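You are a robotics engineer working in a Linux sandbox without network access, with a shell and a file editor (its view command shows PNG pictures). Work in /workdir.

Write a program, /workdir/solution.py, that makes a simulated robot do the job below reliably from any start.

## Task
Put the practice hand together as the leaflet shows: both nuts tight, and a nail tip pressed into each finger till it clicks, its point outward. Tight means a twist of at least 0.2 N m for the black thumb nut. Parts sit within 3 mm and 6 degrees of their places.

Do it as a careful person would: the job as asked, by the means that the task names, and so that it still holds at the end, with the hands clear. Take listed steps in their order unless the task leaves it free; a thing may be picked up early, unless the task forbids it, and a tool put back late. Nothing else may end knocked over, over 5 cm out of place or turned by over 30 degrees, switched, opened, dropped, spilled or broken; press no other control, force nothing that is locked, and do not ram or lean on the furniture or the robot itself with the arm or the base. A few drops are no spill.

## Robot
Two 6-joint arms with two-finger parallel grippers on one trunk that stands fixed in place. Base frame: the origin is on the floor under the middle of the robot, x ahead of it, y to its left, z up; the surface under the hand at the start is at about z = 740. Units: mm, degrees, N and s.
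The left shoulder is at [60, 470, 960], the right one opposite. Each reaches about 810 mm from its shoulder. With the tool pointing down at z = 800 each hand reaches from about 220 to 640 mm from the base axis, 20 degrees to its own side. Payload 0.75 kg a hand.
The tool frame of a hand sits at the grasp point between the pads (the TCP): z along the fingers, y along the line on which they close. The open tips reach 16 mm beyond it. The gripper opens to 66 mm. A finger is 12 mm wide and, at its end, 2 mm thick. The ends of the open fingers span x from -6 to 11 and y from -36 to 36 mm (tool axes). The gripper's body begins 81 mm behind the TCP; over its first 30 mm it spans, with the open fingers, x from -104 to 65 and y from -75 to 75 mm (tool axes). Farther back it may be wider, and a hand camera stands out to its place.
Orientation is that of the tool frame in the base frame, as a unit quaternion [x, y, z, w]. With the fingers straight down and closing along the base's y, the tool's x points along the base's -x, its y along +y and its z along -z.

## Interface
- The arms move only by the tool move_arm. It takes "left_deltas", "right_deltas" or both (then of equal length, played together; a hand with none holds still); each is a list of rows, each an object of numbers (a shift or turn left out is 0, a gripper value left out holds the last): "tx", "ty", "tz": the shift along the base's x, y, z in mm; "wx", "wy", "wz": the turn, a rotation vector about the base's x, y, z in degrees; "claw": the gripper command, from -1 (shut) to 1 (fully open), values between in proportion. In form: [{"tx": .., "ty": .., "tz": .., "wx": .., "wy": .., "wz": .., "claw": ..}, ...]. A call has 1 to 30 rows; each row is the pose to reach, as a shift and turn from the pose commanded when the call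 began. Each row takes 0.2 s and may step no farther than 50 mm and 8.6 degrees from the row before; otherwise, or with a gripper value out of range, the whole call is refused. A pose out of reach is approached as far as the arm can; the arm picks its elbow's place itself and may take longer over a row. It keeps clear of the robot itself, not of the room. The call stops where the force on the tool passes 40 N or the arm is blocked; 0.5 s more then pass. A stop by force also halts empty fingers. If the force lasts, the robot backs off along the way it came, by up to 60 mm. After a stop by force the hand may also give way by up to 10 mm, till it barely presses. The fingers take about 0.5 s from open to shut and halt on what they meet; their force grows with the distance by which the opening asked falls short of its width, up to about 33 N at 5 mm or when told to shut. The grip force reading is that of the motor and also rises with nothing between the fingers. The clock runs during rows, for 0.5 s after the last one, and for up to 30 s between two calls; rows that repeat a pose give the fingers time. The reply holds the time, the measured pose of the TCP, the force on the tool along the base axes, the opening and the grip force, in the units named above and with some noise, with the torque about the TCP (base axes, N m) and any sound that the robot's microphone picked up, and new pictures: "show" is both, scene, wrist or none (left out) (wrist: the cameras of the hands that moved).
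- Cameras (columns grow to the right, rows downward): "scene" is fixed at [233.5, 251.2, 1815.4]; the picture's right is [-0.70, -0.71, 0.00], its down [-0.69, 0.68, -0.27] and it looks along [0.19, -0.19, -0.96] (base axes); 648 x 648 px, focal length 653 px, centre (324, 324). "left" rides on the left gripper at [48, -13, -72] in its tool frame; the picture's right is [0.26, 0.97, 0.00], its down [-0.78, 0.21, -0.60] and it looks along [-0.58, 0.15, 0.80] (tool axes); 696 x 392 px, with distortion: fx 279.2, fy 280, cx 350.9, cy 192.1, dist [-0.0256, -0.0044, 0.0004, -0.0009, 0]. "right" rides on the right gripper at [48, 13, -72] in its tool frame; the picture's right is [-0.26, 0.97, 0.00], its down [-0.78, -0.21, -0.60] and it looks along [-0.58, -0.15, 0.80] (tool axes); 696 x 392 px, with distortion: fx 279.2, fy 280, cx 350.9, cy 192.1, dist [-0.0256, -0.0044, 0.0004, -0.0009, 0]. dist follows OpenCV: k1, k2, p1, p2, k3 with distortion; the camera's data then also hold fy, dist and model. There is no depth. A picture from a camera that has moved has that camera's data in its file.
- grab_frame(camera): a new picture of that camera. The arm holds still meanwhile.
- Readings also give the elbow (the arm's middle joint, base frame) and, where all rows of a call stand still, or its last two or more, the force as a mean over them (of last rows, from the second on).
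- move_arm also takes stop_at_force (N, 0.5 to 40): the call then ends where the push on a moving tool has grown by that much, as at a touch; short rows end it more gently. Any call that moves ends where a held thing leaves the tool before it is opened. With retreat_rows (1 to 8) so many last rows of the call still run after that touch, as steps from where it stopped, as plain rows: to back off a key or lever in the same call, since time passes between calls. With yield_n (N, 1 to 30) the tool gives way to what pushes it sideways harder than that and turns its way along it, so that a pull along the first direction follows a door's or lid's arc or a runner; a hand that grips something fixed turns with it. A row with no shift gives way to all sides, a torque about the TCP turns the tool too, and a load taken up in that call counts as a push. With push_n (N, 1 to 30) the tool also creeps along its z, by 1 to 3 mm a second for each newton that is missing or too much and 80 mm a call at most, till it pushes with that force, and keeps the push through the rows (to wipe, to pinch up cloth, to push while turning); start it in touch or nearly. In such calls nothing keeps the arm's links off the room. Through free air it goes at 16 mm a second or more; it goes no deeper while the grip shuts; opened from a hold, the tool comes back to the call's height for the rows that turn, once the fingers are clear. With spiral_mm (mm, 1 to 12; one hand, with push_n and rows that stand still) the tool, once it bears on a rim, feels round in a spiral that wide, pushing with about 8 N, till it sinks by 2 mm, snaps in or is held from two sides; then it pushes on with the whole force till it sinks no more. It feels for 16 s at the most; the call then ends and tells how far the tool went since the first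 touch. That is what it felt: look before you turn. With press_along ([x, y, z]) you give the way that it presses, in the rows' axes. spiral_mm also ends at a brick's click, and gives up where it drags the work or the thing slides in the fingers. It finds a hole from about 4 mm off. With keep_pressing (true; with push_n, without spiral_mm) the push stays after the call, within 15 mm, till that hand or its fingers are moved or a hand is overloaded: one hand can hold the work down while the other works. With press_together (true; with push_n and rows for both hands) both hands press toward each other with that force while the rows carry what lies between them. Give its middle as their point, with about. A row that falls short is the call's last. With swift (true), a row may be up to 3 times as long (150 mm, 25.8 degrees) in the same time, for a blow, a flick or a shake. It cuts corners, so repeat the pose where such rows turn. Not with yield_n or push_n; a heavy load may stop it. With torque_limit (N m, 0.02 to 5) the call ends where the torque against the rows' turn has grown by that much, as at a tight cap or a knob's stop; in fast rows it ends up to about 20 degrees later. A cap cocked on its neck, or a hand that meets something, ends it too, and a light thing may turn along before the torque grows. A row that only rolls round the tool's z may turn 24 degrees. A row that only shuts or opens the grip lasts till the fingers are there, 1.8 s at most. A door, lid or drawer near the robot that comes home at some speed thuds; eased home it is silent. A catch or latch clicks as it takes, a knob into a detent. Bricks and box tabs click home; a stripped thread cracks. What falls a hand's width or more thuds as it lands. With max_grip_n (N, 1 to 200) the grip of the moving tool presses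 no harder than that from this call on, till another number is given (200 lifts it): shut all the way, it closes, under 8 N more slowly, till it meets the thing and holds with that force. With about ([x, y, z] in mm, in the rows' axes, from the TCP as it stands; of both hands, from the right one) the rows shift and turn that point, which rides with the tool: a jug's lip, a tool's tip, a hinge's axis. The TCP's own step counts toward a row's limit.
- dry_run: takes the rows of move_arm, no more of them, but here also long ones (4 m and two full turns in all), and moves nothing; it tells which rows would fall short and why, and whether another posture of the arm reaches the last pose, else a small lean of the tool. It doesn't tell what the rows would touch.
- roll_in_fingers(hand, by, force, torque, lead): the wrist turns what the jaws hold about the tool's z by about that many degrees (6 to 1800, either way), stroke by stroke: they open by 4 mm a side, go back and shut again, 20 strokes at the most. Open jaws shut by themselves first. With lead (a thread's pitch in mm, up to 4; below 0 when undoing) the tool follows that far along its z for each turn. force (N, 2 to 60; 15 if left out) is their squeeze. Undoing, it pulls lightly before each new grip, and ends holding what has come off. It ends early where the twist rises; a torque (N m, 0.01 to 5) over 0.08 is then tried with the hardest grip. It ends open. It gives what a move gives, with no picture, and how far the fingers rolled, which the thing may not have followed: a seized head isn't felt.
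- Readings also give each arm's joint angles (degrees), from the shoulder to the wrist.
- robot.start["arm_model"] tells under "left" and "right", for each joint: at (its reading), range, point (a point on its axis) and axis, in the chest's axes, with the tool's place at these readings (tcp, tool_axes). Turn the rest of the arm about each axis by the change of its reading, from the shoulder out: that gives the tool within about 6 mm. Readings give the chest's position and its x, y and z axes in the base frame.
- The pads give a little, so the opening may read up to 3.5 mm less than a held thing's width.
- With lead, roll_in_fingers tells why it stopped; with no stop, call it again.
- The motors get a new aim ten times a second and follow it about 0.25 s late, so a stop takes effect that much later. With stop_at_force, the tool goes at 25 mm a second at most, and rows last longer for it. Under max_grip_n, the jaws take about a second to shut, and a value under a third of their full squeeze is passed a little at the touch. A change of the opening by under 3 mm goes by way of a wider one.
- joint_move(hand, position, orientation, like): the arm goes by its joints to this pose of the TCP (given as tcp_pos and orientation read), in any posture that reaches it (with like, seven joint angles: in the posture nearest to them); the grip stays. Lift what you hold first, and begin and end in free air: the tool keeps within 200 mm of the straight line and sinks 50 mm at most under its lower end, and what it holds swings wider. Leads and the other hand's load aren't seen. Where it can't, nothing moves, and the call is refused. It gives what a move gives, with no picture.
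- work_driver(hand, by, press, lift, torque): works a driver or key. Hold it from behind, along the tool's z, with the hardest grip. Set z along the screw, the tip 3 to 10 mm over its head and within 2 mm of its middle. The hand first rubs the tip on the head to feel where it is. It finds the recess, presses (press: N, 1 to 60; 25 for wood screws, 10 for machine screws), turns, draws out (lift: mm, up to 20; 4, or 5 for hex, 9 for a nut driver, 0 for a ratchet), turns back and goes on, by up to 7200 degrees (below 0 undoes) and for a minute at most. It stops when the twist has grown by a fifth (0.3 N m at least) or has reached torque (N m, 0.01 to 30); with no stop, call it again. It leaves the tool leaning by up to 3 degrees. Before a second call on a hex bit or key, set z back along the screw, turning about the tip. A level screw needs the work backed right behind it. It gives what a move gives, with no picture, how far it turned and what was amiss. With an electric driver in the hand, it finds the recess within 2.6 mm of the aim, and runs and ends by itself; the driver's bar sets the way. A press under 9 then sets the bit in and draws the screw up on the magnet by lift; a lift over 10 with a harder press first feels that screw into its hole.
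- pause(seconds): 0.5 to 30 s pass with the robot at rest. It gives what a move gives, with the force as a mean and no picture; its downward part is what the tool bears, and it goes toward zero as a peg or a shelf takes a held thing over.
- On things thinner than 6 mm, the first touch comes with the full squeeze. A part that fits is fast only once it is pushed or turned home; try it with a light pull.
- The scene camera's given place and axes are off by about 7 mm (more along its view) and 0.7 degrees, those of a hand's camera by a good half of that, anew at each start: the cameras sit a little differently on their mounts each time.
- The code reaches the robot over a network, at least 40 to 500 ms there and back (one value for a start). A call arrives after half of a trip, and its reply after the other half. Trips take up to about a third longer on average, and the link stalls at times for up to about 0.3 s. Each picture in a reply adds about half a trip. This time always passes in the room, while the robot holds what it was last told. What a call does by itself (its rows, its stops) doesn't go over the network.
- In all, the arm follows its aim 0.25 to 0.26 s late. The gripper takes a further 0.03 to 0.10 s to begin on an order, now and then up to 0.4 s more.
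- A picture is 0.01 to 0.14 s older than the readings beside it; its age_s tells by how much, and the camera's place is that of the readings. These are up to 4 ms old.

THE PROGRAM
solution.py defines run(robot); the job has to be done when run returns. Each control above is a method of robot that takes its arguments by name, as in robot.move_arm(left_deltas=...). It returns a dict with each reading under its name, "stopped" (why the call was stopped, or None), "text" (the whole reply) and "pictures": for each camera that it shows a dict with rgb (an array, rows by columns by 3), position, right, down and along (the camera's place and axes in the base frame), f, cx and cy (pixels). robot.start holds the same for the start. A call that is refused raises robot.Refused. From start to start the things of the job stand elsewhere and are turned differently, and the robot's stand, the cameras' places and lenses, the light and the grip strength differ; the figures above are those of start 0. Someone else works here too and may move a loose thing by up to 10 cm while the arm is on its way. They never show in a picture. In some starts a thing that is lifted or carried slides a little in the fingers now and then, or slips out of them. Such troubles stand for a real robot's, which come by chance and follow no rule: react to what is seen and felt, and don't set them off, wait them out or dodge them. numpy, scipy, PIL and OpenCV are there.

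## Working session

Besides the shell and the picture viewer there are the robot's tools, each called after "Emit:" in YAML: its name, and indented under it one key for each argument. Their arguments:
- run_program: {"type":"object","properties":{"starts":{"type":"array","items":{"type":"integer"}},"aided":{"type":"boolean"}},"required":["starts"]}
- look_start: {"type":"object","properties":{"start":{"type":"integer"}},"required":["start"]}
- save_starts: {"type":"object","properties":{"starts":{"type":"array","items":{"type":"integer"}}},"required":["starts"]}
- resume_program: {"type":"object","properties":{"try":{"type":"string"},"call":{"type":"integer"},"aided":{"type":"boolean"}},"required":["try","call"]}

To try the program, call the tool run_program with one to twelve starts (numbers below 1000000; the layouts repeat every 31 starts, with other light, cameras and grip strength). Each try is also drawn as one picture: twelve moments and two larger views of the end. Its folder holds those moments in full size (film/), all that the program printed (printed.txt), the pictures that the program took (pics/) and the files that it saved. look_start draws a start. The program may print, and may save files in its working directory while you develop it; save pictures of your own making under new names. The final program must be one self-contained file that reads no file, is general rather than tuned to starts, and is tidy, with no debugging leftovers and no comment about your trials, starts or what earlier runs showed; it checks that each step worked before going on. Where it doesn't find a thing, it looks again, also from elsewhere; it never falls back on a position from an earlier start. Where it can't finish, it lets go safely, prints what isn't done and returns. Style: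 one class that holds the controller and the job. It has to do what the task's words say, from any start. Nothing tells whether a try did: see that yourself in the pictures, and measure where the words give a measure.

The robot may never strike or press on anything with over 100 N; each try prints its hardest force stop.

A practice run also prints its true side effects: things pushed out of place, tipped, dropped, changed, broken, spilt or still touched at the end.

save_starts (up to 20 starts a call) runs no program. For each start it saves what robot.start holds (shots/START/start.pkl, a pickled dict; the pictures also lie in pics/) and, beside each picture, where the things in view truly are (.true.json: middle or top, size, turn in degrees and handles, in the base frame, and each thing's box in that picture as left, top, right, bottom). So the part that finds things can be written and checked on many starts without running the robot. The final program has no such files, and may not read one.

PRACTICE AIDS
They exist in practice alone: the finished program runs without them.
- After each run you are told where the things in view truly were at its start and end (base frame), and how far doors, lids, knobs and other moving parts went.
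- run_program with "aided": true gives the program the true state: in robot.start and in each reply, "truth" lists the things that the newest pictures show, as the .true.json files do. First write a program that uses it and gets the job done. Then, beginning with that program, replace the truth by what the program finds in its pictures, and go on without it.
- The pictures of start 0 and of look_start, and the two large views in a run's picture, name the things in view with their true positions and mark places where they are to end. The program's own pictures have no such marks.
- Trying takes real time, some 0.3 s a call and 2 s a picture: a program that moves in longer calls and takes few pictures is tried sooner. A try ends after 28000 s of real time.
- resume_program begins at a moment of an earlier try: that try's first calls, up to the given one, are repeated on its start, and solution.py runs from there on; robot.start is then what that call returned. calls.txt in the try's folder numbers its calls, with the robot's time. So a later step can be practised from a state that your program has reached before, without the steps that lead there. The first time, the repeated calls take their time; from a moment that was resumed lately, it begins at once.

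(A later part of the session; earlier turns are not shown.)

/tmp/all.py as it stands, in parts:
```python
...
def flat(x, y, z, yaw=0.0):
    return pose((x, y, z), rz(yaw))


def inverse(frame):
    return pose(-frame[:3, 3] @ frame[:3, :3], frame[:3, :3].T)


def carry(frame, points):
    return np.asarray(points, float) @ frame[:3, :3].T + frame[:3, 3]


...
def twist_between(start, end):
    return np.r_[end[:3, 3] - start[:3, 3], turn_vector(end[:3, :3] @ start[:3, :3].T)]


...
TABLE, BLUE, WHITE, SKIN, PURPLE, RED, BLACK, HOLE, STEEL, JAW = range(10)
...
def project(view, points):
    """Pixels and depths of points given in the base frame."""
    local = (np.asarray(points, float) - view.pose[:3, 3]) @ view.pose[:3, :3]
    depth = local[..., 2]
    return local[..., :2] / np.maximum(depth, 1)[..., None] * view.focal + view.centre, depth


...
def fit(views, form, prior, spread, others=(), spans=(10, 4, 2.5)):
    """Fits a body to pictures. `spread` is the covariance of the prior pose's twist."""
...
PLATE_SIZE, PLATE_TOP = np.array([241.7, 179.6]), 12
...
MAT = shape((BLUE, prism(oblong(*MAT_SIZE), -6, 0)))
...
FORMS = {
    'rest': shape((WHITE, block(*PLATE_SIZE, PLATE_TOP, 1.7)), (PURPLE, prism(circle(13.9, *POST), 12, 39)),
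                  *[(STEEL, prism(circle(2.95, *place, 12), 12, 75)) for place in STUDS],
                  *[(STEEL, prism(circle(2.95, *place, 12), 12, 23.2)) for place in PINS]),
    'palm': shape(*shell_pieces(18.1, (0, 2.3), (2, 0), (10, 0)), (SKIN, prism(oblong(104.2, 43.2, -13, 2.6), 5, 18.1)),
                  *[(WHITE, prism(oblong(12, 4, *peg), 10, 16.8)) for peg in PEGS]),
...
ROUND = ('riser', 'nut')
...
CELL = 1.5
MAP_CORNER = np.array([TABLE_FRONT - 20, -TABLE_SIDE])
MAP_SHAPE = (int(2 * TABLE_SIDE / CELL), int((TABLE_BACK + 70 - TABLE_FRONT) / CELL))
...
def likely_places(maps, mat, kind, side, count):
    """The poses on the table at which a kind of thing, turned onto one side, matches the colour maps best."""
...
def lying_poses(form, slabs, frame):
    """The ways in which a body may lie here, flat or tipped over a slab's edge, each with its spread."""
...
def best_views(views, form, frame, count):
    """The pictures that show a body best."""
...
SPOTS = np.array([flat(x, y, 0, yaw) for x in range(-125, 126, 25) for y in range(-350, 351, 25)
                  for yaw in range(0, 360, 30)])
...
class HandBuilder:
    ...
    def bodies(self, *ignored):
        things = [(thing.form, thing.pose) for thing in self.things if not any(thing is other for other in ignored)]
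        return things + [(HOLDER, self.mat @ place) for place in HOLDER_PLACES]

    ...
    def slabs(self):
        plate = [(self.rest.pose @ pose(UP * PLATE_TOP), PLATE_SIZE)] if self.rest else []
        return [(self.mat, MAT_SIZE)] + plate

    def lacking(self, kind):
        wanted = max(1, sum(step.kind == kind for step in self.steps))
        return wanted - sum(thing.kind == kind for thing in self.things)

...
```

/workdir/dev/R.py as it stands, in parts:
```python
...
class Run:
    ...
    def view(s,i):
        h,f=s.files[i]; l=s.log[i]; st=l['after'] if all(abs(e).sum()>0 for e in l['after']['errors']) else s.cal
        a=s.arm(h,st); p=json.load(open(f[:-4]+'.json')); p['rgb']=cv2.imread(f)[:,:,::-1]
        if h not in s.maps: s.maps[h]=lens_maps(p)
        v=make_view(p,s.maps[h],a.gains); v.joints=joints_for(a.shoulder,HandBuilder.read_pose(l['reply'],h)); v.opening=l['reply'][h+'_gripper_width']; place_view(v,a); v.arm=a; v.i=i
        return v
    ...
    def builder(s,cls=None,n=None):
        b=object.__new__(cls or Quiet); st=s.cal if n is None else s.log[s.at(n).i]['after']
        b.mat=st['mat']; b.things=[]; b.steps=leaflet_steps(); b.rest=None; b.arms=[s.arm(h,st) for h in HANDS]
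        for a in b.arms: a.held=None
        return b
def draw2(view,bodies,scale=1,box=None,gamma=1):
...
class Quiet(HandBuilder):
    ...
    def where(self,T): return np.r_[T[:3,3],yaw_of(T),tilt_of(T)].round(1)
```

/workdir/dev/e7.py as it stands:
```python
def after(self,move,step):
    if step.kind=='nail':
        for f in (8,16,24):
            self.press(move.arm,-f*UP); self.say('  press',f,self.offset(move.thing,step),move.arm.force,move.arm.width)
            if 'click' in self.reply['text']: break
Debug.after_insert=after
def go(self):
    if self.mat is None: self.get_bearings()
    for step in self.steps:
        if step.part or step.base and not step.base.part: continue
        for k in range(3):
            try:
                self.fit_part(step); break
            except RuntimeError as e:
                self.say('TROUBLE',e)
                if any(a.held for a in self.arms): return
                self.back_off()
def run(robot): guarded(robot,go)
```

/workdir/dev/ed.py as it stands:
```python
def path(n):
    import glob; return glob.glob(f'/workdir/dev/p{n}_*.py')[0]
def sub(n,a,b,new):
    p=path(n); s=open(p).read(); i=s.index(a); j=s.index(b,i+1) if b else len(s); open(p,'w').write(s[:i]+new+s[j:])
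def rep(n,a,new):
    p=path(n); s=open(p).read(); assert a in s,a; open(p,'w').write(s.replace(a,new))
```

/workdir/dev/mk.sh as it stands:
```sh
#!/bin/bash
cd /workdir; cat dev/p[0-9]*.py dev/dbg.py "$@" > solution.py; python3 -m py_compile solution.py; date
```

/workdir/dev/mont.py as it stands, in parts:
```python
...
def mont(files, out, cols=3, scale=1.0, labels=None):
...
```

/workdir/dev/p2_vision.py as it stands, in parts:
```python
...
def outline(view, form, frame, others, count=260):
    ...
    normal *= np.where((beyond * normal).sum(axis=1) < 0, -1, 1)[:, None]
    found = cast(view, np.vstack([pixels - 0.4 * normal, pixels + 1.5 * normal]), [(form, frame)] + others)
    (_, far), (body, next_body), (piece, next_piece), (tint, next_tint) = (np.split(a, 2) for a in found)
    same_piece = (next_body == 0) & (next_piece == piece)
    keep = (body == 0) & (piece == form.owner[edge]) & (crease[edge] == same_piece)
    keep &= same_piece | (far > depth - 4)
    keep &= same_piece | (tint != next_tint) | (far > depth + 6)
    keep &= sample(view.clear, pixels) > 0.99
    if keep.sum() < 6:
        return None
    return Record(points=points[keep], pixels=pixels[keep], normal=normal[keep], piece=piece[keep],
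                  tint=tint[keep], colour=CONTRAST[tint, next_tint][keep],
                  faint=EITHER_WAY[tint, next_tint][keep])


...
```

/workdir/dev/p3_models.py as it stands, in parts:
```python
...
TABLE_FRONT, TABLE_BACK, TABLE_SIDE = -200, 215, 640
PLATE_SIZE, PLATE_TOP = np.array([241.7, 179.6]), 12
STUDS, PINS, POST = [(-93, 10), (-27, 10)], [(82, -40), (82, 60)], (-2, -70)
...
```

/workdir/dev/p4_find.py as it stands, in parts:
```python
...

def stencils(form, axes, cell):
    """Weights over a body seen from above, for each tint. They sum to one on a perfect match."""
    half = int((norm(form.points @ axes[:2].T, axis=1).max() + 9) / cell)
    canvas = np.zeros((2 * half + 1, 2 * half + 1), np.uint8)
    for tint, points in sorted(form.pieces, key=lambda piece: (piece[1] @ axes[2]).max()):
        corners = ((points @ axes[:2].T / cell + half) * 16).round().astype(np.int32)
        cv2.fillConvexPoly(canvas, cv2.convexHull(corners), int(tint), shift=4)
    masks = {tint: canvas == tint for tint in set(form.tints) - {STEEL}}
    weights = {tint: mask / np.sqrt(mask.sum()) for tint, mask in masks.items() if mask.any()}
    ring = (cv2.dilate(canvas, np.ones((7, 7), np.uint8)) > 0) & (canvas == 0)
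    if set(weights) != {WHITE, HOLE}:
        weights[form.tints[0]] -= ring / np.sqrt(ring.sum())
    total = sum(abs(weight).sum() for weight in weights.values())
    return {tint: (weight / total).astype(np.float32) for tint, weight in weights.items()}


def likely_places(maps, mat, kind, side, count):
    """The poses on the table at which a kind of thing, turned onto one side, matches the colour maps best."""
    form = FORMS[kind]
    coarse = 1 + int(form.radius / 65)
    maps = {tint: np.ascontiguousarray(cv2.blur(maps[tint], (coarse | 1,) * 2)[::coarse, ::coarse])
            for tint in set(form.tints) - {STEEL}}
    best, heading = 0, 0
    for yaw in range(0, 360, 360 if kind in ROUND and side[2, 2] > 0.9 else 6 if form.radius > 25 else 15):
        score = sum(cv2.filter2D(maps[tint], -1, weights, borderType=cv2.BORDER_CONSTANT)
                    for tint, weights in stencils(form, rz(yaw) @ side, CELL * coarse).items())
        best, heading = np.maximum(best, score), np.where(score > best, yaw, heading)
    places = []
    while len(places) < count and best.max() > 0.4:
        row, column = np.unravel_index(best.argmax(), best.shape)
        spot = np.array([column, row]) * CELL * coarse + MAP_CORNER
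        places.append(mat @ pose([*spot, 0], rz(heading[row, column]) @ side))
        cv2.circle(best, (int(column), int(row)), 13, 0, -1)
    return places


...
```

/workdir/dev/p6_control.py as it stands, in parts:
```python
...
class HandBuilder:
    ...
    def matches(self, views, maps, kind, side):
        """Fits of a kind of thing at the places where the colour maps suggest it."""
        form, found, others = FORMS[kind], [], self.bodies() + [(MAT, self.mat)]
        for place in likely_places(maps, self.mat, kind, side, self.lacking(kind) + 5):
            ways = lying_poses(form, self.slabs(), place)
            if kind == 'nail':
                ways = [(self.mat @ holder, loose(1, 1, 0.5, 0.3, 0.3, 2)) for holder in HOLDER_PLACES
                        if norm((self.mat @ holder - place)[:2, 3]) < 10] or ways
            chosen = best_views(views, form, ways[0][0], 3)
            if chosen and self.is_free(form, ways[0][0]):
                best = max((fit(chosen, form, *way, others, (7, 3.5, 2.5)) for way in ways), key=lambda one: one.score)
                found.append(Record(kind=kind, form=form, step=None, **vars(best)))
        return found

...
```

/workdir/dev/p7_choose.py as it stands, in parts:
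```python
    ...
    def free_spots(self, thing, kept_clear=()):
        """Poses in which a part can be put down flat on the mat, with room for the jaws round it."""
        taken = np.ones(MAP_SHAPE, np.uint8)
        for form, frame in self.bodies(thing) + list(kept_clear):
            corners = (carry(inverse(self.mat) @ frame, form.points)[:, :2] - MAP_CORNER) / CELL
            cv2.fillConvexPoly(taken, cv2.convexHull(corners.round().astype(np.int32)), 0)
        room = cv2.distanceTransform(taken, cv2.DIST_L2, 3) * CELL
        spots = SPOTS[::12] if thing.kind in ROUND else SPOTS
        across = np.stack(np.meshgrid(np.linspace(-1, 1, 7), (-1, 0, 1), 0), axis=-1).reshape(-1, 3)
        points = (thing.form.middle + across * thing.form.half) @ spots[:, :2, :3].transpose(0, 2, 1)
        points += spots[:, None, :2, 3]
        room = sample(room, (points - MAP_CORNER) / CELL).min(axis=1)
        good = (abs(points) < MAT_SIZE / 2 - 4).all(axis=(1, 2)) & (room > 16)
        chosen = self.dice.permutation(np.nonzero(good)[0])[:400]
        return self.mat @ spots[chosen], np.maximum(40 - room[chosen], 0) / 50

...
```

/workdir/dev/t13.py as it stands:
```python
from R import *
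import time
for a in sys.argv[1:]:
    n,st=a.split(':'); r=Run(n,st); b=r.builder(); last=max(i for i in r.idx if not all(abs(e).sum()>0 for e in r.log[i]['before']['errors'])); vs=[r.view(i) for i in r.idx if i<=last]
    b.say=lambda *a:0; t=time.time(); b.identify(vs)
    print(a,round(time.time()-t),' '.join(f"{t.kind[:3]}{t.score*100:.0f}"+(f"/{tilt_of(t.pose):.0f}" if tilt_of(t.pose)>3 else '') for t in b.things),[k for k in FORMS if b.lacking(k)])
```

```bash
cd /workdir/dev && python3 - <<'E'
from ed import *
rep(4,"def likely_places(maps, mat, kind, side, count):","def likely_places(maps, vacant, mat, kind, side, count):")
rep(4,"""    places = []
    while len(places)""","""    places, best = [], best * vacant[::coarse, ::coarse]
    while len(places)""")
rep(4,"def stencils(form, axes, cell):",'''def vacancy(mat, outlines):
    """A map of the table that is 0 within the outlines of sets of points, and 1 elsewhere."""
    vacant = np.ones(MAP_SHAPE, np.uint8)
    for points in outlines:
        corners = (carry(inverse(mat), points)[:, :2] - MAP_CORNER) / CELL
        cv2.fillConvexPoly(vacant, cv2.convexHull(corners.round().astype(np.int32)), 0)
    return vacant


def stencils(form, axes, cell):''')
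rep(3,"PLATE_SIZE, PLATE_TOP =","LEAFLET_FOOT = [(x, y, 0) for x in (205, 400) for y in (-235, 365)]\nPLATE_SIZE, PLATE_TOP =")
rep(6,"""        for place in likely_places(maps, self.mat, kind, side, self.lacking(kind) + 5):
""","""        taken = [carry(frame, points) for other, frame in self.bodies() for _, points in other.pieces
                 if kind != 'nail' and np.ptp(points[:, 0]) < PLATE_SIZE[0] - 1]
        vacant = vacancy(self.mat, taken + [carry(self.mat, LEAFLET_FOOT)])
        for place in likely_places(maps, vacant, self.mat, kind, side, self.lacking(kind) + 5 + 4 * (kind in ROUND)):
""")
sub(7,"        taken = np.ones(MAP_SHAPE","        spots = SPOTS[::12]","""        taken = [carry(frame, form.points) for form, frame in self.bodies(thing) + list(kept_clear)]
        room = cv2.distanceTransform(vacancy(self.mat, taken), cv2.DIST_L2, 3) * CELL
""")
E
python3 t13.py 18:23 18:85 18:54 18:116; bash mk.sh dev/e7.py
```

```text
18:23 18 res98 dom99 bol91 pal82 thu97 lon96 med94 med93 sho89/5 nai99 nai99 nai98 nai98 nai93 ris87 nut84/10 nut81 ris71 []
18:85 20 res98 dom96 pal87 bol83 thu96 med95 med95 lon94 sho90/5 nai96 nai95 nai95 nai95 nai93 ris87 nut78 nut76/12 ris71 []
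18:54 20 res97 dom97 bol86 pal86 thu96 lon95 med94 med93 sho90/6 nai99 nai98 nai98 nai98 nai93 ris85 nut84 nut82/9 ['riser']
18:116 22 res97 bol96 dom95 pal81 thu97 lon95 med93 med93 sho88/5 nai99 nai98 nai97 nai94 nai93 ris92 nut85/12 nut76 ris75 []
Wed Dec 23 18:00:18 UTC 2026
```

```bash
cd /workdir/dev && cat > t16.py <<'E'
from R import *
ims=[]
for st in (54,23):
    r=Run(18,st); b=r.builder(); last=max(i for i in r.idx if not all(abs(e).sum()>0 for e in r.log[i]['before']['errors'])); vs=[r.view(i) for i in r.idx if i<=last]
    place=b.mat@flat(-37,301.5,0); form=FORMS['riser']
    ways=lying_poses(form,b.slabs(),place)
    ch=best_views(vs,form,place,3)
    f=fit(ch,form,*ways[0],[(MAT,b.mat)],(7,3.5,2.5)); print(f.score,b.where(f.pose),b.where(inverse(b.mat)@f.pose))
    for v in ch:
        g=fit([v],form,f.pose,ways[0][1],[(MAT,b.mat)],(3.5,2.5)); print('  ',v.i,g.score,twist_between(f.pose,g.pose)[:3])
        c=project(v,carry(f.pose,form.middle))[0]
        ims.append(draw2(v,[(form,f.pose),(MAT,b.mat)],6,(int(c[0]-27),int(c[1]-27),54,54)))
mont(ims,'/workdir/v/a.png',3,1)
E
python3 t16.py | tail -24
```

```text
0.6896807376786789 [415.4 316.9 746.4  -1.2   0. ] [-37.9 300.6   0.4  -1.3   0. ]
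   10 0.7251223387443154 [ 0.35 -0.16  0.09]
   8 0.7216288033806982 [ 0.1   0.46 -0.02]
   20 0.7178608360093481 [-0.16 -0.11  0.07]
0.714124989054288 [424.6 315.2 746.2  -0.4   0. ] [-37.8 300.8   0.2  -0.3   0. ]
   10 0.7272304440232992 [ 0.18 -0.3  -0.  ]
   8 0.7144863246121498 [ 0.05  0.55 -0.02]
   20 0.7245877546959951 [-0.16  0.03 -0.01]
```

View /workdir/v/a.png

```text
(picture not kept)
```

```bash
cd /workdir/dev && python3 - <<'E'
from ed import *
rep(2,"""    if keep.sum() < 6:
        return None
    return Record(points=points[keep]""","""    if keep.sum() < 6:
        return None
    # An upright white face takes on the colour of what it stands on.
    upright = faces[np.arange(len(edge)), facing[edge].argmax(axis=1)] @ frame[2, :3] < 0.5
    next_tint[upright & (tint == WHITE) & (next_tint == BLUE)] = WHITE
    return Record(points=points[keep]""")
E
python3 t13.py 18:23 18:54; bash mk.sh dev/e7.py
```

```text
18:23 20 res98 dom99 bol91 pal82 thu97 lon96 med96 med95 sho89/5 nai99 nai99 nai98 nai98 ris96 nai93 ris87 nut84/10 nut81 []
18:54 23 res98 dom97 bol86 pal86 med96 med96 thu96 lon95 sho90/6 nai99 nai98 nai98 nai98 nai93 ris85 nut84 nut82/9 ['riser']
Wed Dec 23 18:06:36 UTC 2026
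```

Emit:
run_program:
  starts: [23,54,85,116]

```text
start 23: the program ran to its end; ended at 827 s after 539 calls; force stops 0; side effects: hand tip is still touched; picture: runs/019_start23/film.png
truly, at the start (base frame, mm): hand rest middle [423.0, 22.0, 784.0], turned 3.0 degrees; round riser middle [626.0, 259.0, 749.0], turned 120.0 degrees; round riser middle [420.0, 321.0, 755.0], turned -6.0 degrees; finger bolster middle [359.0, 213.0, 760.0], turned 164.0 degrees; palm shell middle [517.0, 205.0, 755.0], turned -90.0 degrees; practice thumb middle [572.0, -443.0, 749.0], turned 1.0 degrees; medium practice finger middle [591.0, -57.0, 755.0], turned 168.0 degrees; long practice finger middle [499.0, -368.0, 755.0], turned -29.0 degrees; medium practice finger middle [522.0, -234.0, 755.0], turned -90.0 degrees; short practice finger middle [297.0, -182.0, 752.0], turned 168.0 degrees; domed hand shell middle [603.0, 361.0, 753.0], turned -93.0 degrees; black thumb nut middle [601.0, -154.0, 752.0], turned 77.0 degrees; black thumb nut middle [299.0, 39.0, 747.0], turned 2.0 degrees; red nail tip middle [408.0, -130.0, 757.0], turned -90.0 degrees; red nail tip middle [408.0, -180.0, 757.0], turned -90.0 degrees; red nail tip middle [408.0, -230.0, 757.0], turned -90.0 degrees
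truly, at the end (base frame, mm): hand rest middle [423.0, 22.0, 784.0], turned 3.0 degrees; finger bolster middle [436.0, -59.0, 772.0], turned 2.0 degrees; palm shell middle [431.0, 69.0, 785.0], turned 2.0 degrees; practice thumb middle [373.0, 39.0, 795.0], turned -45.0 degrees; medium practice finger middle [446.0, -26.0, 795.0], turned 3.0 degrees; long practice finger middle [421.0, -33.0, 795.0], turned -1.0 degrees; medium practice finger middle [393.0, -27.0, 795.0], turned -11.0 degrees; short practice finger middle [476.0, -18.0, 795.0], turned 19.0 degrees; domed hand shell middle [431.0, 69.0, 801.0], turned 3.0 degrees; black thumb nut middle [432.0, 50.0, 821.0], turned 96.0 degrees; black thumb nut middle [429.0, 115.0, 821.0], turned 49.0 degrees; red nail tip middle [408.0, -130.0, 757.0], turned -90.0 degrees; red nail tip middle [408.0, -180.0, 757.0], turned -90.0 degrees; red nail tip middle [408.0, -230.0, 757.0], turned -90.0 degrees; red nail tip middle [408.0, -280.0, 757.0], turned -90.0 degrees; red nail tip middle [347.0, 10.0, 817.0], turned -47.0 degrees
wall 841 cpu 46

start 54: the program ran to its end; ended at 948 s after 618 calls; force stops 0; side effects: hand tip is still touched; picture: runs/019_start54/film.png
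truly, at the start (base frame, mm): hand rest middle [423.0, 22.0, 784.0], turned 3.0 degrees; round riser middle [626.0, 259.0, 749.0], turned 121.0 degrees; round riser middle [420.0, 321.0, 755.0], turned -6.0 degrees; finger bolster middle [359.0, 213.0, 760.0], turned 164.0 degrees; palm shell middle [517.0, 205.0, 755.0], turned -90.0 degrees; practice thumb middle [573.0, -443.0, 749.0], turned 1.0 degrees; medium practice finger middle [591.0, -57.0, 755.0], turned 168.0 degrees; long practice finger middle [500.0, -368.0, 755.0], turned -29.0 degrees; medium practice finger middle [522.0, -234.0, 755.0], turned -90.0 degrees; short practice finger middle [297.0, -182.0, 752.0], turned 168.0 degrees; domed hand shell middle [603.0, 361.0, 753.0], turned -93.0 degrees; black thumb nut middle [601.0, -154.0, 752.0], turned 77.0 degrees; black thumb nut middle [299.0, 39.0, 747.0], turned 2.0 degrees; red nail tip middle [408.0, -130.0, 757.0], turned -90.0 degrees; red nail tip middle [408.0, -180.0, 757.0], turned -90.0 degrees; red nail tip middle [408.0, -230.0, 757.0], turned -90.0 degrees
truly, at the end (base frame, mm): hand rest middle [423.0, 21.0, 784.0], turned 3.0 degrees; finger bolster middle [436.0, -59.0, 772.0], turned 3.0 degrees; palm shell middle [430.0, 67.0, 785.0], turned 2.0 degrees; practice thumb middle [373.0, 37.0, 795.0], turned -44.0 degrees; medium practice finger middle [447.0, -28.0, 795.0], turned 5.0 degrees; long practice finger middle [417.0, -35.0, 795.0], turned -6.0 degrees; medium practice finger middle [389.0, -29.0, 795.0], turned -16.0 degrees; short practice finger middle [475.0, -20.0, 795.0], turned 18.0 degrees; domed hand shell middle [430.0, 69.0, 801.0], turned 2.0 degrees; black thumb nut middle [432.0, 49.0,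 821.0], turned 94.0 degrees; black thumb nut middle [429.0, 115.0, 821.0], turned 53.0 degrees; red nail tip middle [408.0, -130.0, 757.0], turned -90.0 degrees; red nail tip middle [408.0, -180.0, 757.0], turned -90.0 degrees; red nail tip middle [408.0, -230.0, 757.0], turned -90.0 degrees; red nail tip middle [378.0, -69.0, 817.0], turned -19.0 degrees; red nail tip middle [301.0, 37.0, 748.0], turned 80.0 degrees
wall 1137 cpu 47

start 85: the program ran to its end; ended at 949 s after 567 calls; force stops 0; side effects: hand tip is still touched; picture: runs/019_start85/film.png
truly, at the start (base frame, mm): hand rest middle [423.0, 22.0, 784.0], turned 3.0 degrees; round riser middle [626.0, 259.0, 749.0], turned 120.0 degrees; round riser middle [420.0, 321.0, 755.0], turned -6.0 degrees; finger bolster middle [359.0, 213.0, 760.0], turned 164.0 degrees; palm shell middle [517.0, 205.0, 755.0], turned -90.0 degrees; practice thumb middle [572.0, -443.0, 749.0], turned 1.0 degrees; medium practice finger middle [591.0, -57.0, 755.0], turned 168.0 degrees; long practice finger middle [499.0, -368.0, 755.0], turned -29.0 degrees; medium practice finger middle [522.0, -234.0, 755.0], turned -90.0 degrees; short practice finger middle [297.0, -182.0, 752.0], turned 168.0 degrees; domed hand shell middle [603.0, 361.0, 753.0], turned -93.0 degrees; black thumb nut middle [601.0, -154.0, 752.0], turned 77.0 degrees; black thumb nut middle [299.0, 39.0, 747.0], turned 2.0 degrees; red nail tip middle [408.0, -130.0, 757.0], turned -90.0 degrees; red nail tip middle [408.0, -180.0, 757.0], turned -90.0 degrees; red nail tip middle [408.0, -230.0, 757.0], turned -90.0 degrees
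truly, at the end (base frame, mm): hand rest middle [423.0, 21.0, 784.0], turned 3.0 degrees; finger bolster middle [436.0, -60.0, 772.0], turned 2.0 degrees; palm shell middle [431.0, 67.0, 785.0], turned 3.0 degrees; practice thumb middle [373.0, 36.0, 795.0], turned -46.0 degrees; medium practice finger middle [449.0, -28.0, 795.0], turned 5.0 degrees; long practice finger middle [420.0, -35.0, 795.0], turned -5.0 degrees; medium practice finger middle [394.0, -30.0, 795.0], turned -11.0 degrees; short practice finger middle [476.0, -19.0, 795.0], turned 17.0 degrees; domed hand shell middle [431.0, 67.0, 801.0], turned 3.0 degrees; black thumb nut middle [432.0, 49.0, 821.0], turned 94.0 degrees; black thumb nut middle [429.0, 114.0, 821.0], turned 34.0 degrees; red nail tip middle [408.0, -130.0, 757.0], turned -90.0 degrees; red nail tip middle [408.0, -180.0, 757.0], turned -90.0 degrees; red nail tip middle [408.0, -230.0, 757.0], turned -90.0 degrees; red nail tip middle [408.0, -280.0, 757.0], turned -90.0 degrees; red nail tip middle [347.0, 8.0, 818.0], turned -44.0 degrees
wall 1070 cpu 48

start 116: the program ran to its end; ended at 772 s after 510 calls; force stops 0; side effects: hand tip is still touched; picture: runs/019_start116/film.png
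truly, at the start (base frame, mm): hand rest middle [423.0, 22.0, 784.0], turned 3.0 degrees; round riser middle [626.0, 259.0, 749.0], turned 120.0 degrees; round riser middle [420.0, 321.0, 755.0], turned -6.0 degrees; finger bolster middle [359.0, 213.0, 760.0], turned 164.0 degrees; palm shell middle [517.0, 205.0, 755.0], turned -90.0 degrees; practice thumb middle [572.0, -443.0, 749.0], turned 1.0 degrees; medium practice finger middle [591.0, -57.0, 755.0], turned 168.0 degrees; long practice finger middle [499.0, -368.0, 755.0], turned -29.0 degrees; medium practice finger middle [522.0, -234.0, 755.0], turned -90.0 degrees; short practice finger middle [297.0, -182.0, 752.0], turned 168.0 degrees; domed hand shell middle [603.0, 361.0, 753.0], turned -93.0 degrees; black thumb nut middle [601.0, -154.0, 752.0], turned 77.0 degrees; black thumb nut middle [299.0, 39.0, 747.0], turned 2.0 degrees; red nail tip middle [408.0, -130.0, 757.0], turned -90.0 degrees; red nail tip middle [408.0, -180.0, 757.0], turned -90.0 degrees; red nail tip middle [408.0, -230.0, 757.0], turned -90.0 degrees
truly, at the end (base frame, mm): hand rest middle [423.0, 22.0, 784.0], turned 3.0 degrees; finger bolster middle [436.0, -59.0, 772.0], turned 2.0 degrees; palm shell middle [431.0, 68.0, 785.0], turned 4.0 degrees; practice thumb middle [374.0, 36.0, 795.0], turned -43.0 degrees; medium practice finger middle [450.0, -27.0, 795.0], turned 7.0 degrees; long practice finger middle [421.0, -35.0, 795.0], turned -3.0 degrees; medium practice finger middle [393.0, -29.0, 795.0], turned -13.0 degrees; short practice finger middle [478.0, -17.0, 795.0], turned 20.0 degrees; domed hand shell middle [431.0, 68.0, 801.0], turned 3.0 degrees; black thumb nut middle [432.0, 49.0,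 821.0], turned 96.0 degrees; black thumb nut middle [429.0, 115.0, 821.0], turned 49.0 degrees; red nail tip middle [408.0, -130.0, 757.0], turned -90.0 degrees; red nail tip middle [408.0, -230.0, 757.0], turned -90.0 degrees; red nail tip middle [408.0, -280.0, 757.0], turned -90.0 degrees; red nail tip middle [347.0, 4.0, 815.0], turned -44.0 degrees; blue work board middle [458.0, 20.0, 749.0], turned -90.0 degrees
wall 807 cpu 44
```

View /workdir/runs/019_start23/film.png

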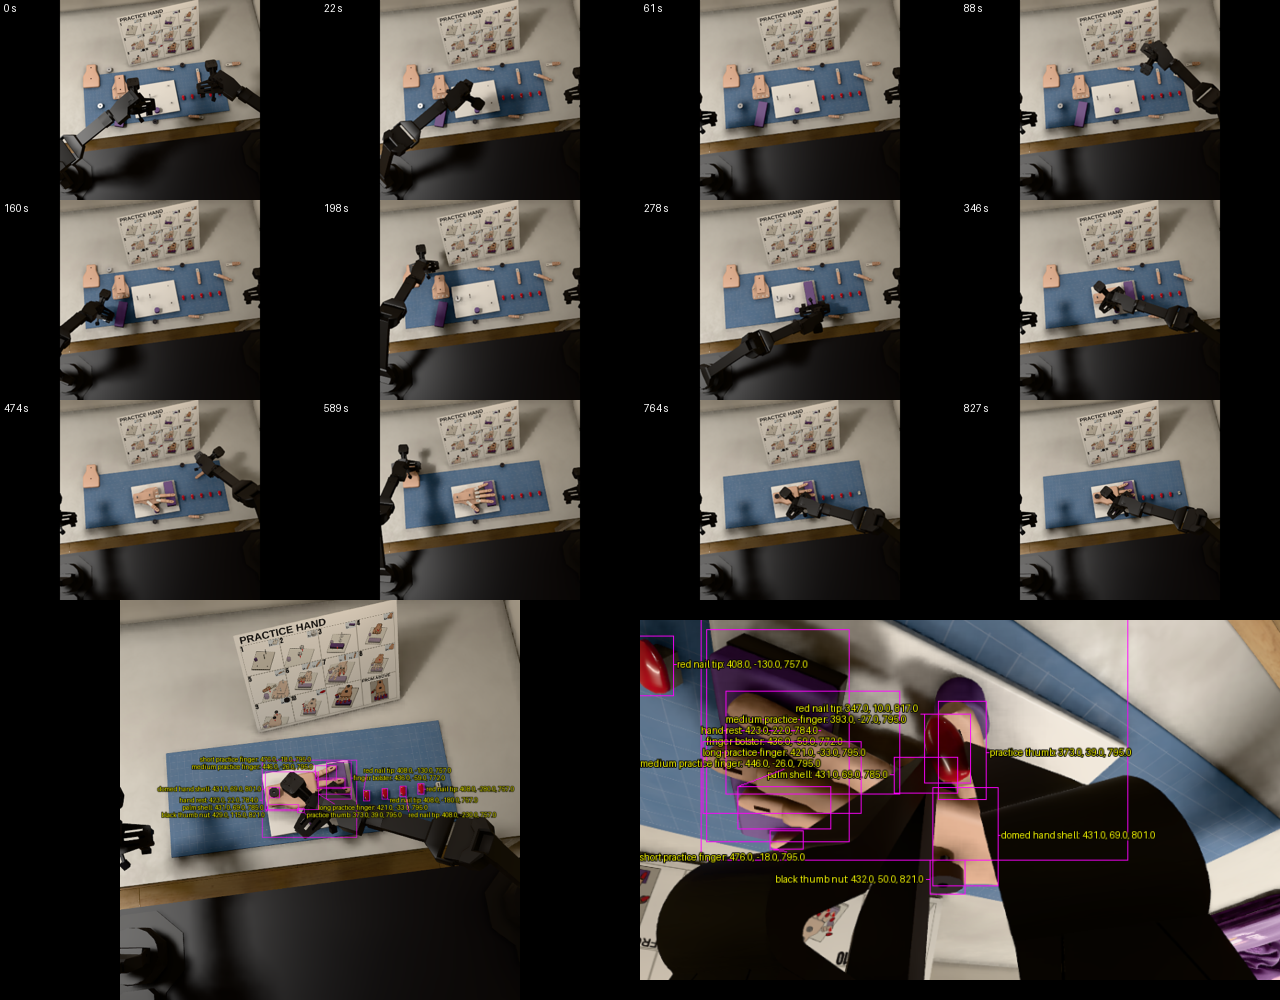

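```bash
cd /workdir; cat > dev/sm.py <<'E'
# summary of a run's traces: per move, attempts and troubles
import sys,glob,re
for f in sorted(glob.glob(f'/workdir/runs/{int(sys.argv[1]):03d}_start*/trace.txt')):
    if len(sys.argv)>2 and not any(f'_start{s}/' in f for s in sys.argv[2:]): continue
    out=[]; 
    for l in open(f):
        m=re.match(r'\[(\d+) (\d+)\] (.*)',l)
        if not m: out.append(['!'+l.strip()[:150],0,0]); continue
        t=m.group(3)
        if t.startswith('MOVE'):
            mm=re.match(r'MOVE (.*?) (-?[\d.]+) (left|right)',t); nm=mm.group(1).replace('nail of the ','N-').replace(' finger','').replace(' shell','')
            out.append([f"{m.group(1)}:{nm}({mm.group(3)[0]}{mm.group(2)}{' relay' if 'relay' in t else ''})",0,0])
        elif t.startswith('approach') and out: out[-1][1]+=1
        elif t.startswith('enter') and out: out[-1][2]+=1
        elif t.startswith(('TROUBLE','TEXT','DRAG','TIGHT','DONE','NOT','NOTE')): out.append([f"<{m.group(1)} {t[:110]}>",0,0])
        last=m.group(2)
    print(f.split('/')[-2],last+'s:',' '.join(o[0]+(f"x{o[1]-1}/{o[2]}" if o[1]>2 else '') for o in out))
E
python3 dev/sm.py 19; for s in 23 116; do echo == $s; awk '/MOVE nail/{p=1} p' runs/019_start$s/trace.txt | cut -c1-200 | head -48; done
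```

```text
019_start116 772s: 55:rear riser(l0.0) 83:front riser(l0.5) 110:bolster(l3.2) 136:palm(l0.3) 164:thumb(r1.3)x2/1 199:index(r0.4) 224:middle(r0.8) 251:ring(r6.9 relay) 269:ring(r1.8) 292:little(r3.8)x2/1 329:domed(l1.3) 359:rear nut(l0.0) 385:front nut(r0.8) 414:N-thumb(r0.4)x9/6 <510 TROUBLE the nail of the thumb does not go on>
019_start23 827s: 55:rear riser(l0.0) <58 TROUBLE the riser is not where it was> 66:rear riser(l0.0) 90:front riser(l0.5)x2/1 127:bolster(l3.3) 153:palm(l0.3) 179:thumb(r1.2) 204:index(r0.3) 231:middle(r1.0) 257:ring(r6.6 relay) 274:ring(r1.9) <282 TROUBLE the medium finger slipped out of the jaws> 290:ring(r1.9) 321:little(r2.9) 346:domed(l1.3)x2/1 385:rear nut(l0.0) 408:front nut(r0.8)x3/3 447:N-thumb(r0.5)x9/9 <539 TROUBLE the nail of the thumb does not go on>
019_start54 948s: 55:rear riser(l0.0) 82:front riser(l0.5) 107:bolster(l3.2) 137:palm(l0.3) 160:thumb(r1.1) 186:index(r0.4) 210:middle(r1.1) 234:ring(r6.9 relay) 252:ring(r1.9) 277:little(r2.8)x2/1 313:domed(l2.3) 345:rear nut(l0.0) 375:front nut(r0.8) 400:N-thumb(r0.4)x4/3 <464 TROUBLE the nail is not on its seat> 473:N-thumb(l0.2) <475 TEXT left hand out of reach, approached as far as the arm can: row 11 (row 11: the arm would meet the robot's > <478 TEXT left hand out of reach, approached as far as the arm can: row 5 (row 5: the arm would meet the robot's bo> <479 TEXT left hand out of reach, approached as far as the arm can: row 1 (row 1: the arm would meet the robot's bo> <480 TEXT left hand out of reach, approached as far as the arm can: row 1 (row 1: the arm would meet the robot's bo> <481 TEXT left hand out of reach, approached as far as the arm can: row 1 (row 1: the arm would meet the robot's bo> <482 TEXT left hand out of reach, approached as far as the arm can: row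 1 (row 1: the arm would meet the robot's bo> <483 TEXT left hand out of reach, approached as far as the arm can: row 1 (row 1: the arm would meet the robot's bo> <484 TEXT left hand out of reach, approached as far as the arm can: row 1 (row 1: the arm would meet the robot's bo> <485 TEXT left hand out of reach, approached as far as the arm can: row 1 (row 1: the arm would meet the robot's bo> <485 TROUBLE the jaws did not get round the nail> 487:N-thumb(l0.2) <488 TEXT left hand out of reach, approached as far as the arm can: row 4 (row 4: joint 5 at its end (1 is at the s> <489 TROUBLE the nail is not where it was> <491 TEXT left hand out of reach, approached as far as the arm can: row 1 (row 1: joint 5 at its end (1 is at the s> <492 TEXT left hand out of reach, approached as far as the arm can: row 1 (row 1: joint 5 at its end (1 is at the s> <495 TEXT left hand out of reach, approached as far as the arm can: row 2 (row 2: joint 5 at its end (1 is at the s> <498 TEXT left hand out of reach, approached as far as the arm can: row 8 (row 8: joint 6 at its end (1 is at the s> <499 TEXT left hand out of reach, approached as far as the arm can: row 8 (row 8: the arm is stretched; short by 3.> 500:N-index(r0.1) <501 TEXT left hand out of reach, approached as far as the arm can: row 1 (row 1: the arm is stretched; short by 18> <502 TEXT left hand out of reach, approached as far as the arm can: row 7 (row 7: joint 5 at its end (1 is at the s> <514 TROUBLE the nail slipped out of the jaws> 523:N-index(r0.1)x9/9 <618 TROUBLE the nail of the index finger does not go on>
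019_start85 949s: 55:rear riser(l0.0) 80:front riser(l0.5) 108:bolster(l3.3) 134:palm(l0.3)x2/1 171:thumb(r1.2) <174 TROUBLE the thumb is not where it was> 183:thumb(r3.2)x6/2 259:index(r0.3)x2/1 294:middle(r0.8) 320:ring(r6.3 relay) 336:ring(r1.6) 362:little(r3.8) 389:domed(l1.3) 416:rear nut(l0.0) 440:front nut(r0.8) 468:N-thumb(r0.4)x9/7 <567 TROUBLE the nail of the thumb does not go on>
== 23
[447 720] MOVE nail of the thumb 0.5 right [-0.5 0. 0.5] [16. -0. 179.] [355.6 15.3 796.7 -137.4 1.] 
[449 725] track nail 0.99 79 [0.86 0.42 -0.44 0.02 0.58 -0.43] [0.28 0.1 0.47 1.02 0.83 0.64]
[453 731] approach [2.2 -0.2 -6.9] [0.6 -0. -2.6] [-0.3 0.2 -0.4] [-0.1 0.1 0.2]
[454 732] closed 12.9 33.1 [-0.63 0.09 -0.2 -0.09 0.07 0.24]
[457 738] track nail 0.92 66 [0.16 0.26 -0.21 0.04 0.21 -0.72] [0.28 0.19 0.39 1.24 1.1 0.81]
[457 738] track thumb 0.89 43 [-0.14 0.22 -0.11 0.03 -0. -0.06] [0.31 0.26 0.52 0.67 0.6 0.34]
[461 743] approach [2.5 -0.1 -7.2] [1.3 -0.1 -1.9] [0.4 -0.1 -1.1] [-0.7 0. -0.5] [-0.1 0.2 -0.1]
[462 744] enter [1.2 1.54 5.68] [-4.2 -6.3 2.7]
[463 745] pushed [0.5 0.69 5.18] [1.9 2.6 8.]
[466 748] track nail 0.93 65 [0.07 0.07 -0.17 0.13 0.18 0.13] [0.27 0.19 0.39 1.24 1.11 0.81]
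[466 748] track thumb 0.94 40 [0.05 0.43 -0.14 0.04 0. 0.03] [0.33 0.28 0.54 0.67 0.59 0.39]
[470 753] approach [3.4 1. -7.3] [1.6 1. -1.7] [-0.1 1. -0.2] [-0.3 0.4 -0.2] [-0.1 -0. 0.3]
[471 754] enter [0.41 1.49 5.76] [-2.4 -5.6 1.7]
[472 755] pushed [0.21 0.29 5.27] [1.2 3.9 8.2]
[475 758] track nail 0.89 65 [0.03 0.08 -0.13 0.19 0.1 0.19] [0.28 0.18 0.39 1.22 1.12 0.85]
[475 758] track thumb 0.92 44 [0.04 -0.91 -0.21 -0.03 -0.04 0.2] [0.34 0.28 0.57 0.67 0.59 0.41]
[482 765] approach [2.6 0.3 -7.2] [1.3 0.3 -1.8] [0.8 0.7 -0.4] [0.5 0.6 -0.5] [-1.2 0.7 0.] [-1.3 0.7 -0.1] [-1.4 0.1 0.2] [0.1 0.1 -0.3]
[483 766] enter [1.01 1.34 5.76] [-4.5 -9. 1.4]
[484 768] pushed [0.38 0.48 5.17] [0.5 3.7 7.7]
[487 771] track nail 0.92 66 [0.1 0.05 -0.09 0.24 -0.07 0.05] [0.28 0.18 0.39 1.25 1.12 0.84]
[487 771] track thumb 0.9 42 [0.55 -0.87 -0.2 0.04 0.05 0.31] [0.33 0.28 0.54 0.66 0.59 0.45]
[491 775] approach [2.9 -0.7 -6.7] [1.9 -0.3 -2.2] [-0.4 -0.2 -1.1] [-0.2 -0.2 0.1] [0.1 -0.2 -0.1]
[492 776] enter [0.9 1.47 5.76] [-3.8 -5.8 1.4]
[493 777] pushed [0.25 0.51 5.17] [1.2 2.8 8.4]
[496 780] track nail 0.9 65 [0.03 0.06 -0.05 0.02 0.11 -0.03] [0.28 0.18 0.39 1.22 1.1 0.83]
[496 780] track thumb 0.89 42 [0.53 0.38 0.08 -0.06 0. 0.08] [0.34 0.3 0.55 0.66 0.58 0.47]
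[500 784] approach [3.9 1.9 -6.6] [0.7 0.9 -2.2] [0.5 0.2 -1.] [-0.4 -0.3 0.2] [0. 0.2 -0.1]
[501 786] enter [0.3 1.66 5.61] [-4.4 -5.4 2.5]
[502 787] pushed [0.24 0.56 5.32] [3.9 7.7 7.2]
[505 790] track nail 0.92 64 [0.07 -0.02 -0.06 0.42 -0.09 -0.14] [0.28 0.18 0.39 1.24 1.12 0.85]
[505 790] track thumb 0.92 40 [0.05 -0.07 -0.08 0.01 0.04 0.16] [0.34 0.3 0.54 0.66 0.58 0.5]
[510 795] approach [3.3 -0.7 -7.2] [1.9 -0.1 -2.1] [0.2 -0.2 -0.6] [-0.1 -0.2 -0.6] [-0.1 -0. 0.5] [0.3 -0.3 -0.1]
[511 796] enter [1.32 0.6 5.32] [-5.7 -9. 3.1]
[512 797] pushed [0.5 0.4 4.9] [1.7 0.8 7.9]
[515 800] track nail 0.92 67 [-0.03 0.07 -0.04 -0.01 0.15 0.08] [0.27 0.18 0.39 1.22 1.08 0.78]
[515 800] track thumb 0.94 34 [-0.48 0.4 -0.12 -0.04 0.01 0.14] [0.34 0.31 0.51 0.66 0.57 0.51]
[518 804] approach [3.3 0.5 -7.2] [2.2 0.4 -2.3] [0.1 0.3 0.1] [0. -0.6 0.1]
[519 805] enter [0.47 1.78 5.6] [-4.7 -7.9 2.9]
[520 806] pushed [0.18 0.16 5.22] [-0.7 -0.2 7.8]
[523 809] track nail 0.92 65 [0.02 0.02 -0.02 0.01 -0.04 0.24] [0.28 0.18 0.39 1.2 1.1 0.8]
[527 813] approach [4. -0.5 -6.7] [1.2 -0.6 -1.9] [0.4 -0.6 -0.6] [-0.1 0.1 -0.4] [0. -0.6 -0.1]
[528 814] enter [-0.22 -0.6 5.89] [-3.4 -7.6 2.1]
[529 816] pushed [0.38 2.35 5.85] [-4.5 -8.5 1.2]
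[532 819] track nail 0.85 65 [-0. 0. -0.03 0.31 -0.06 -0.] [0.28 0.18 0.39 1.23 1.12 0.81]
[535 822] approach [3.6 -0.9 -7.8] [1.8 -0.8 -1.8] [0.3 0.1 -0.1] [0.3 -0.6 -0.4]
[536 823] enter [1.45 0.68 5.57] [-4.1 -7.8 2.]
[537 824] pushed [1.1 0.17 5.15] [2.1 1.2 6.9]
[539 827] TROUBLE the nail of the thumb does not go on
== 116
[414 664] MOVE nail of the thumb 0.4 right [-0.5 0. 0.5] [0. 0. 180.] [369.3 16.3 796.2 -138. 1.4] 
[416 669] track nail 0.99 77 [0.16 0.28 -0.35 0.04 0.54 0.03] [0.23 0.09 0.48 1.02 0.97 0.66]
[421 676] approach [0.9 -0.5 -7.4] [0.6 -0.4 -3.] [0.1 -0.4 -0.6] [-0. -0.3 -0.3] [0.1 0.3 0.2]
[422 677] closed 12.8 29.7 [-0.79 -0.34 -0.14 -0.05 0.47 0.15]
[425 683] track nail 0.97 57 [1.04 1.13 0.01 -1.37 1.28 -0.46] [0.23 0.17 0.43 1.32 1.25 0.78]
[425 683] track thumb 0.92 39 [-0.09 -0.24 -0.28 0.08 -0.05 0.1] [0.26 0.24 0.46 0.64 0.57 0.33]
[431 690] approach [3.9 0.3 -5.1] [2.3 0. -6.9] [-0.6 0.2 -7.7] [-1.5 0.1 -3.1] [-1.9 0. -1.5] [-2.4 -0.3 -0.1] [-0.6 0.5 0.1]
[434 693] track nail 0.96 55 [0.15 0.14 -0.2 -0.43 0.52 0.27] [0.23 0.18 0.42 1.32 1.23 0.8]
[434 693] track thumb 0.89 37 [0.1 -0.19 -0.27 0.05 -0.03 0.12] [0.29 0.28 0.46 0.64 0.57 0.4]
[438 697] approach [6.9 -0.6 -4.2] [2.7 -0.4 0.4] [0.8 -0.2 0.4] [0.3 -0.2 0.2] [0.9 -0.8 0.1]
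[439 698] enter [-0.11 0.58 6.21] [-6.6 -9.5 3.4]
[440 699] pushed [0.34 -2.36 5.44] [-1.4 -1.4 4.7]
[443 702] track nail 0.98 55 [0.03 0.03 -0.12 0.08 -0.05 -0.08] [0.23 0.18 0.41 1.31 1.23 0.79]
[443 702] track thumb 0.93 39 [1.14 -0.73 -0.23 0.05 0. 2.25] [0.39 0.33 0.45 0.64 0.58 0.8]
[449 709] approach [2. -1.7 -7.6] [1.1 -0.3 -2.9] [0.3 -0.3 -0.7] [-0.5 0.7 -0.5] [-1.3 0.5 -0.3] [-1.3 0.4 -0.3] [-0.6 0.2 0.]
[450 710] enter [1.52 1.67 6.] [-3.5 -6.2 3.5]
[451 711] pushed [0.35 -0.41 5.63] [-2.4 -4.3 5.3]
[454 714] track nail 0.97 54 [0.12 0.03 -0.05 -0.09 0.18 -0.24] [0.23 0.18 0.41 1.3 1.23 0.8]
[454 714] track thumb 0.89 36 [-0.21 -0.27 -0.17 -0. -0. 0.15] [0.34 0.31 0.46 0.64 0.58 0.61]
[458 718] approach [1.3 0.6 -7.7] [-1.2 0.4 -4.6] [-2.5 -0.3 -2.5] [-1.9 -0.3 0.4] [-0.5 0.3 -0.2]
[461 721] track nail 0.97 55 [0.03 0. -0.06 0.06 0.03 0.13] [0.22 0.18 0.41 1.3 1.23 0.77]
[461 721] track thumb 0.89 35 [-0.02 0.02 -0.09 -0.01 -0.01 0.09] [0.34 0.3 0.44 0.65 0.59 0.54]
[464 724] approach [2.3 -0.1 -8.6] [0.4 0. -2.6] [-0.2 0. -0.6] [-0.4 0.1 0.1]
[465 725] enter [-0.05 1.14 6.06] [-4.6 -7.9 1.5]
[466 726] pushed [-0.55 -1.31 5.59] [-3.1 -3. 4.7]
[469 730] track nail 0.97 54 [0.02 -0.02 -0.01 0.25 -0.04 -0.07] [0.23 0.19 0.41 1.31 1.25 0.8]
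[469 730] track thumb 0.85 37 [0.86 -0.49 -0.05 -0. 0.01 0.26] [0.32 0.28 0.43 0.65 0.59 0.53]
[474 735] approach [2.5 -1.2 -7.] [1.7 -0.7 -3.] [0. -0.3 -0.6] [-0.2 0.1 -0.8] [-0.6 0.4 0.8] [0. -0. -0.1]
[475 736] enter [2.06 0.91 6.32] [-3. -5.8 1.8]
[476 737] pushed [0.27 0.38 5.92] [3.8 4.9 6.8]
[479 740] track nail 0.97 54 [0.02 -0.03 0.01 0.16 0.04 -0.16] [0.22 0.18 0.41 1.31 1.25 0.81]
[479 740] track thumb 0.89 40 [-0.42 -0.41 -0.17 0. 0.03 0.1] [0.32 0.3 0.44 0.65 0.6 0.53]
[483 744] approach [3.1 1. -7.1] [1.5 -0.4 -2.2] [0.3 -0.3 -0.3] [0.1 -0.3 0.1] [0.3 -0.1 0.1]
[484 745] enter [0.35 1.97 6.43] [-5.3 -8.2 3.2]
[485 746] pushed [0.22 -0.13 6.03] [-0.1 0.4 5.6]
[488 749] track nail 0.97 56 [0.02 -0.05 0.01 0.28 -0.03 -0.03] [0.23 0.18 0.41 1.29 1.24 0.79]
[488 749] track thumb 0.88 34 [0.63 -0.16 -0.01 0.01 0.02 0.21] [0.32 0.3 0.43 0.66 0.6 0.52]
[495 757] approach [2.3 -0.8 -6.6] [1.7 -0.4 -4.2] [1.5 0.7 -0.7] [0.1 0.8 -0.3] [-0.1 0.7 -0.5] [-0.1 0.6 -0.4] [-0.6 0.1 0.1] [0.2 -0.5 -0.3]
[496 758] enter [0.31 0.04 6.54] [-4.3 -7. 4.9]
[497 759] pushed [-1.09 -0.92 6.04] [-0.9 -3.7 4.3]
[500 762] track nail 0.97 56 [0.03 -0.02 0. 0.24 0.07 -0.15] [0.22 0.18 0.41 1.3 1.25 0.8]
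[500 762] track thumb 0.91 36 [-0.03 -0.06 0.01 -0.03 -0.02 0.08] [0.31 0.28 0.44 0.66 0.61 0.5]
[508 770] approach [6.3 -0.5 -7.9] [2.6 -0.5 -2.] [0.7 -0.5 -1.3] [-0.4 -0.6 0.] [-0.6 -0.4 -0.6] [-0.8 -0.3 -0.6] [-1.1 0.7 -0.3] [0.5 -0.7 -0.4]
[510 772] TROUBLE the nail of the thumb does not go on
```

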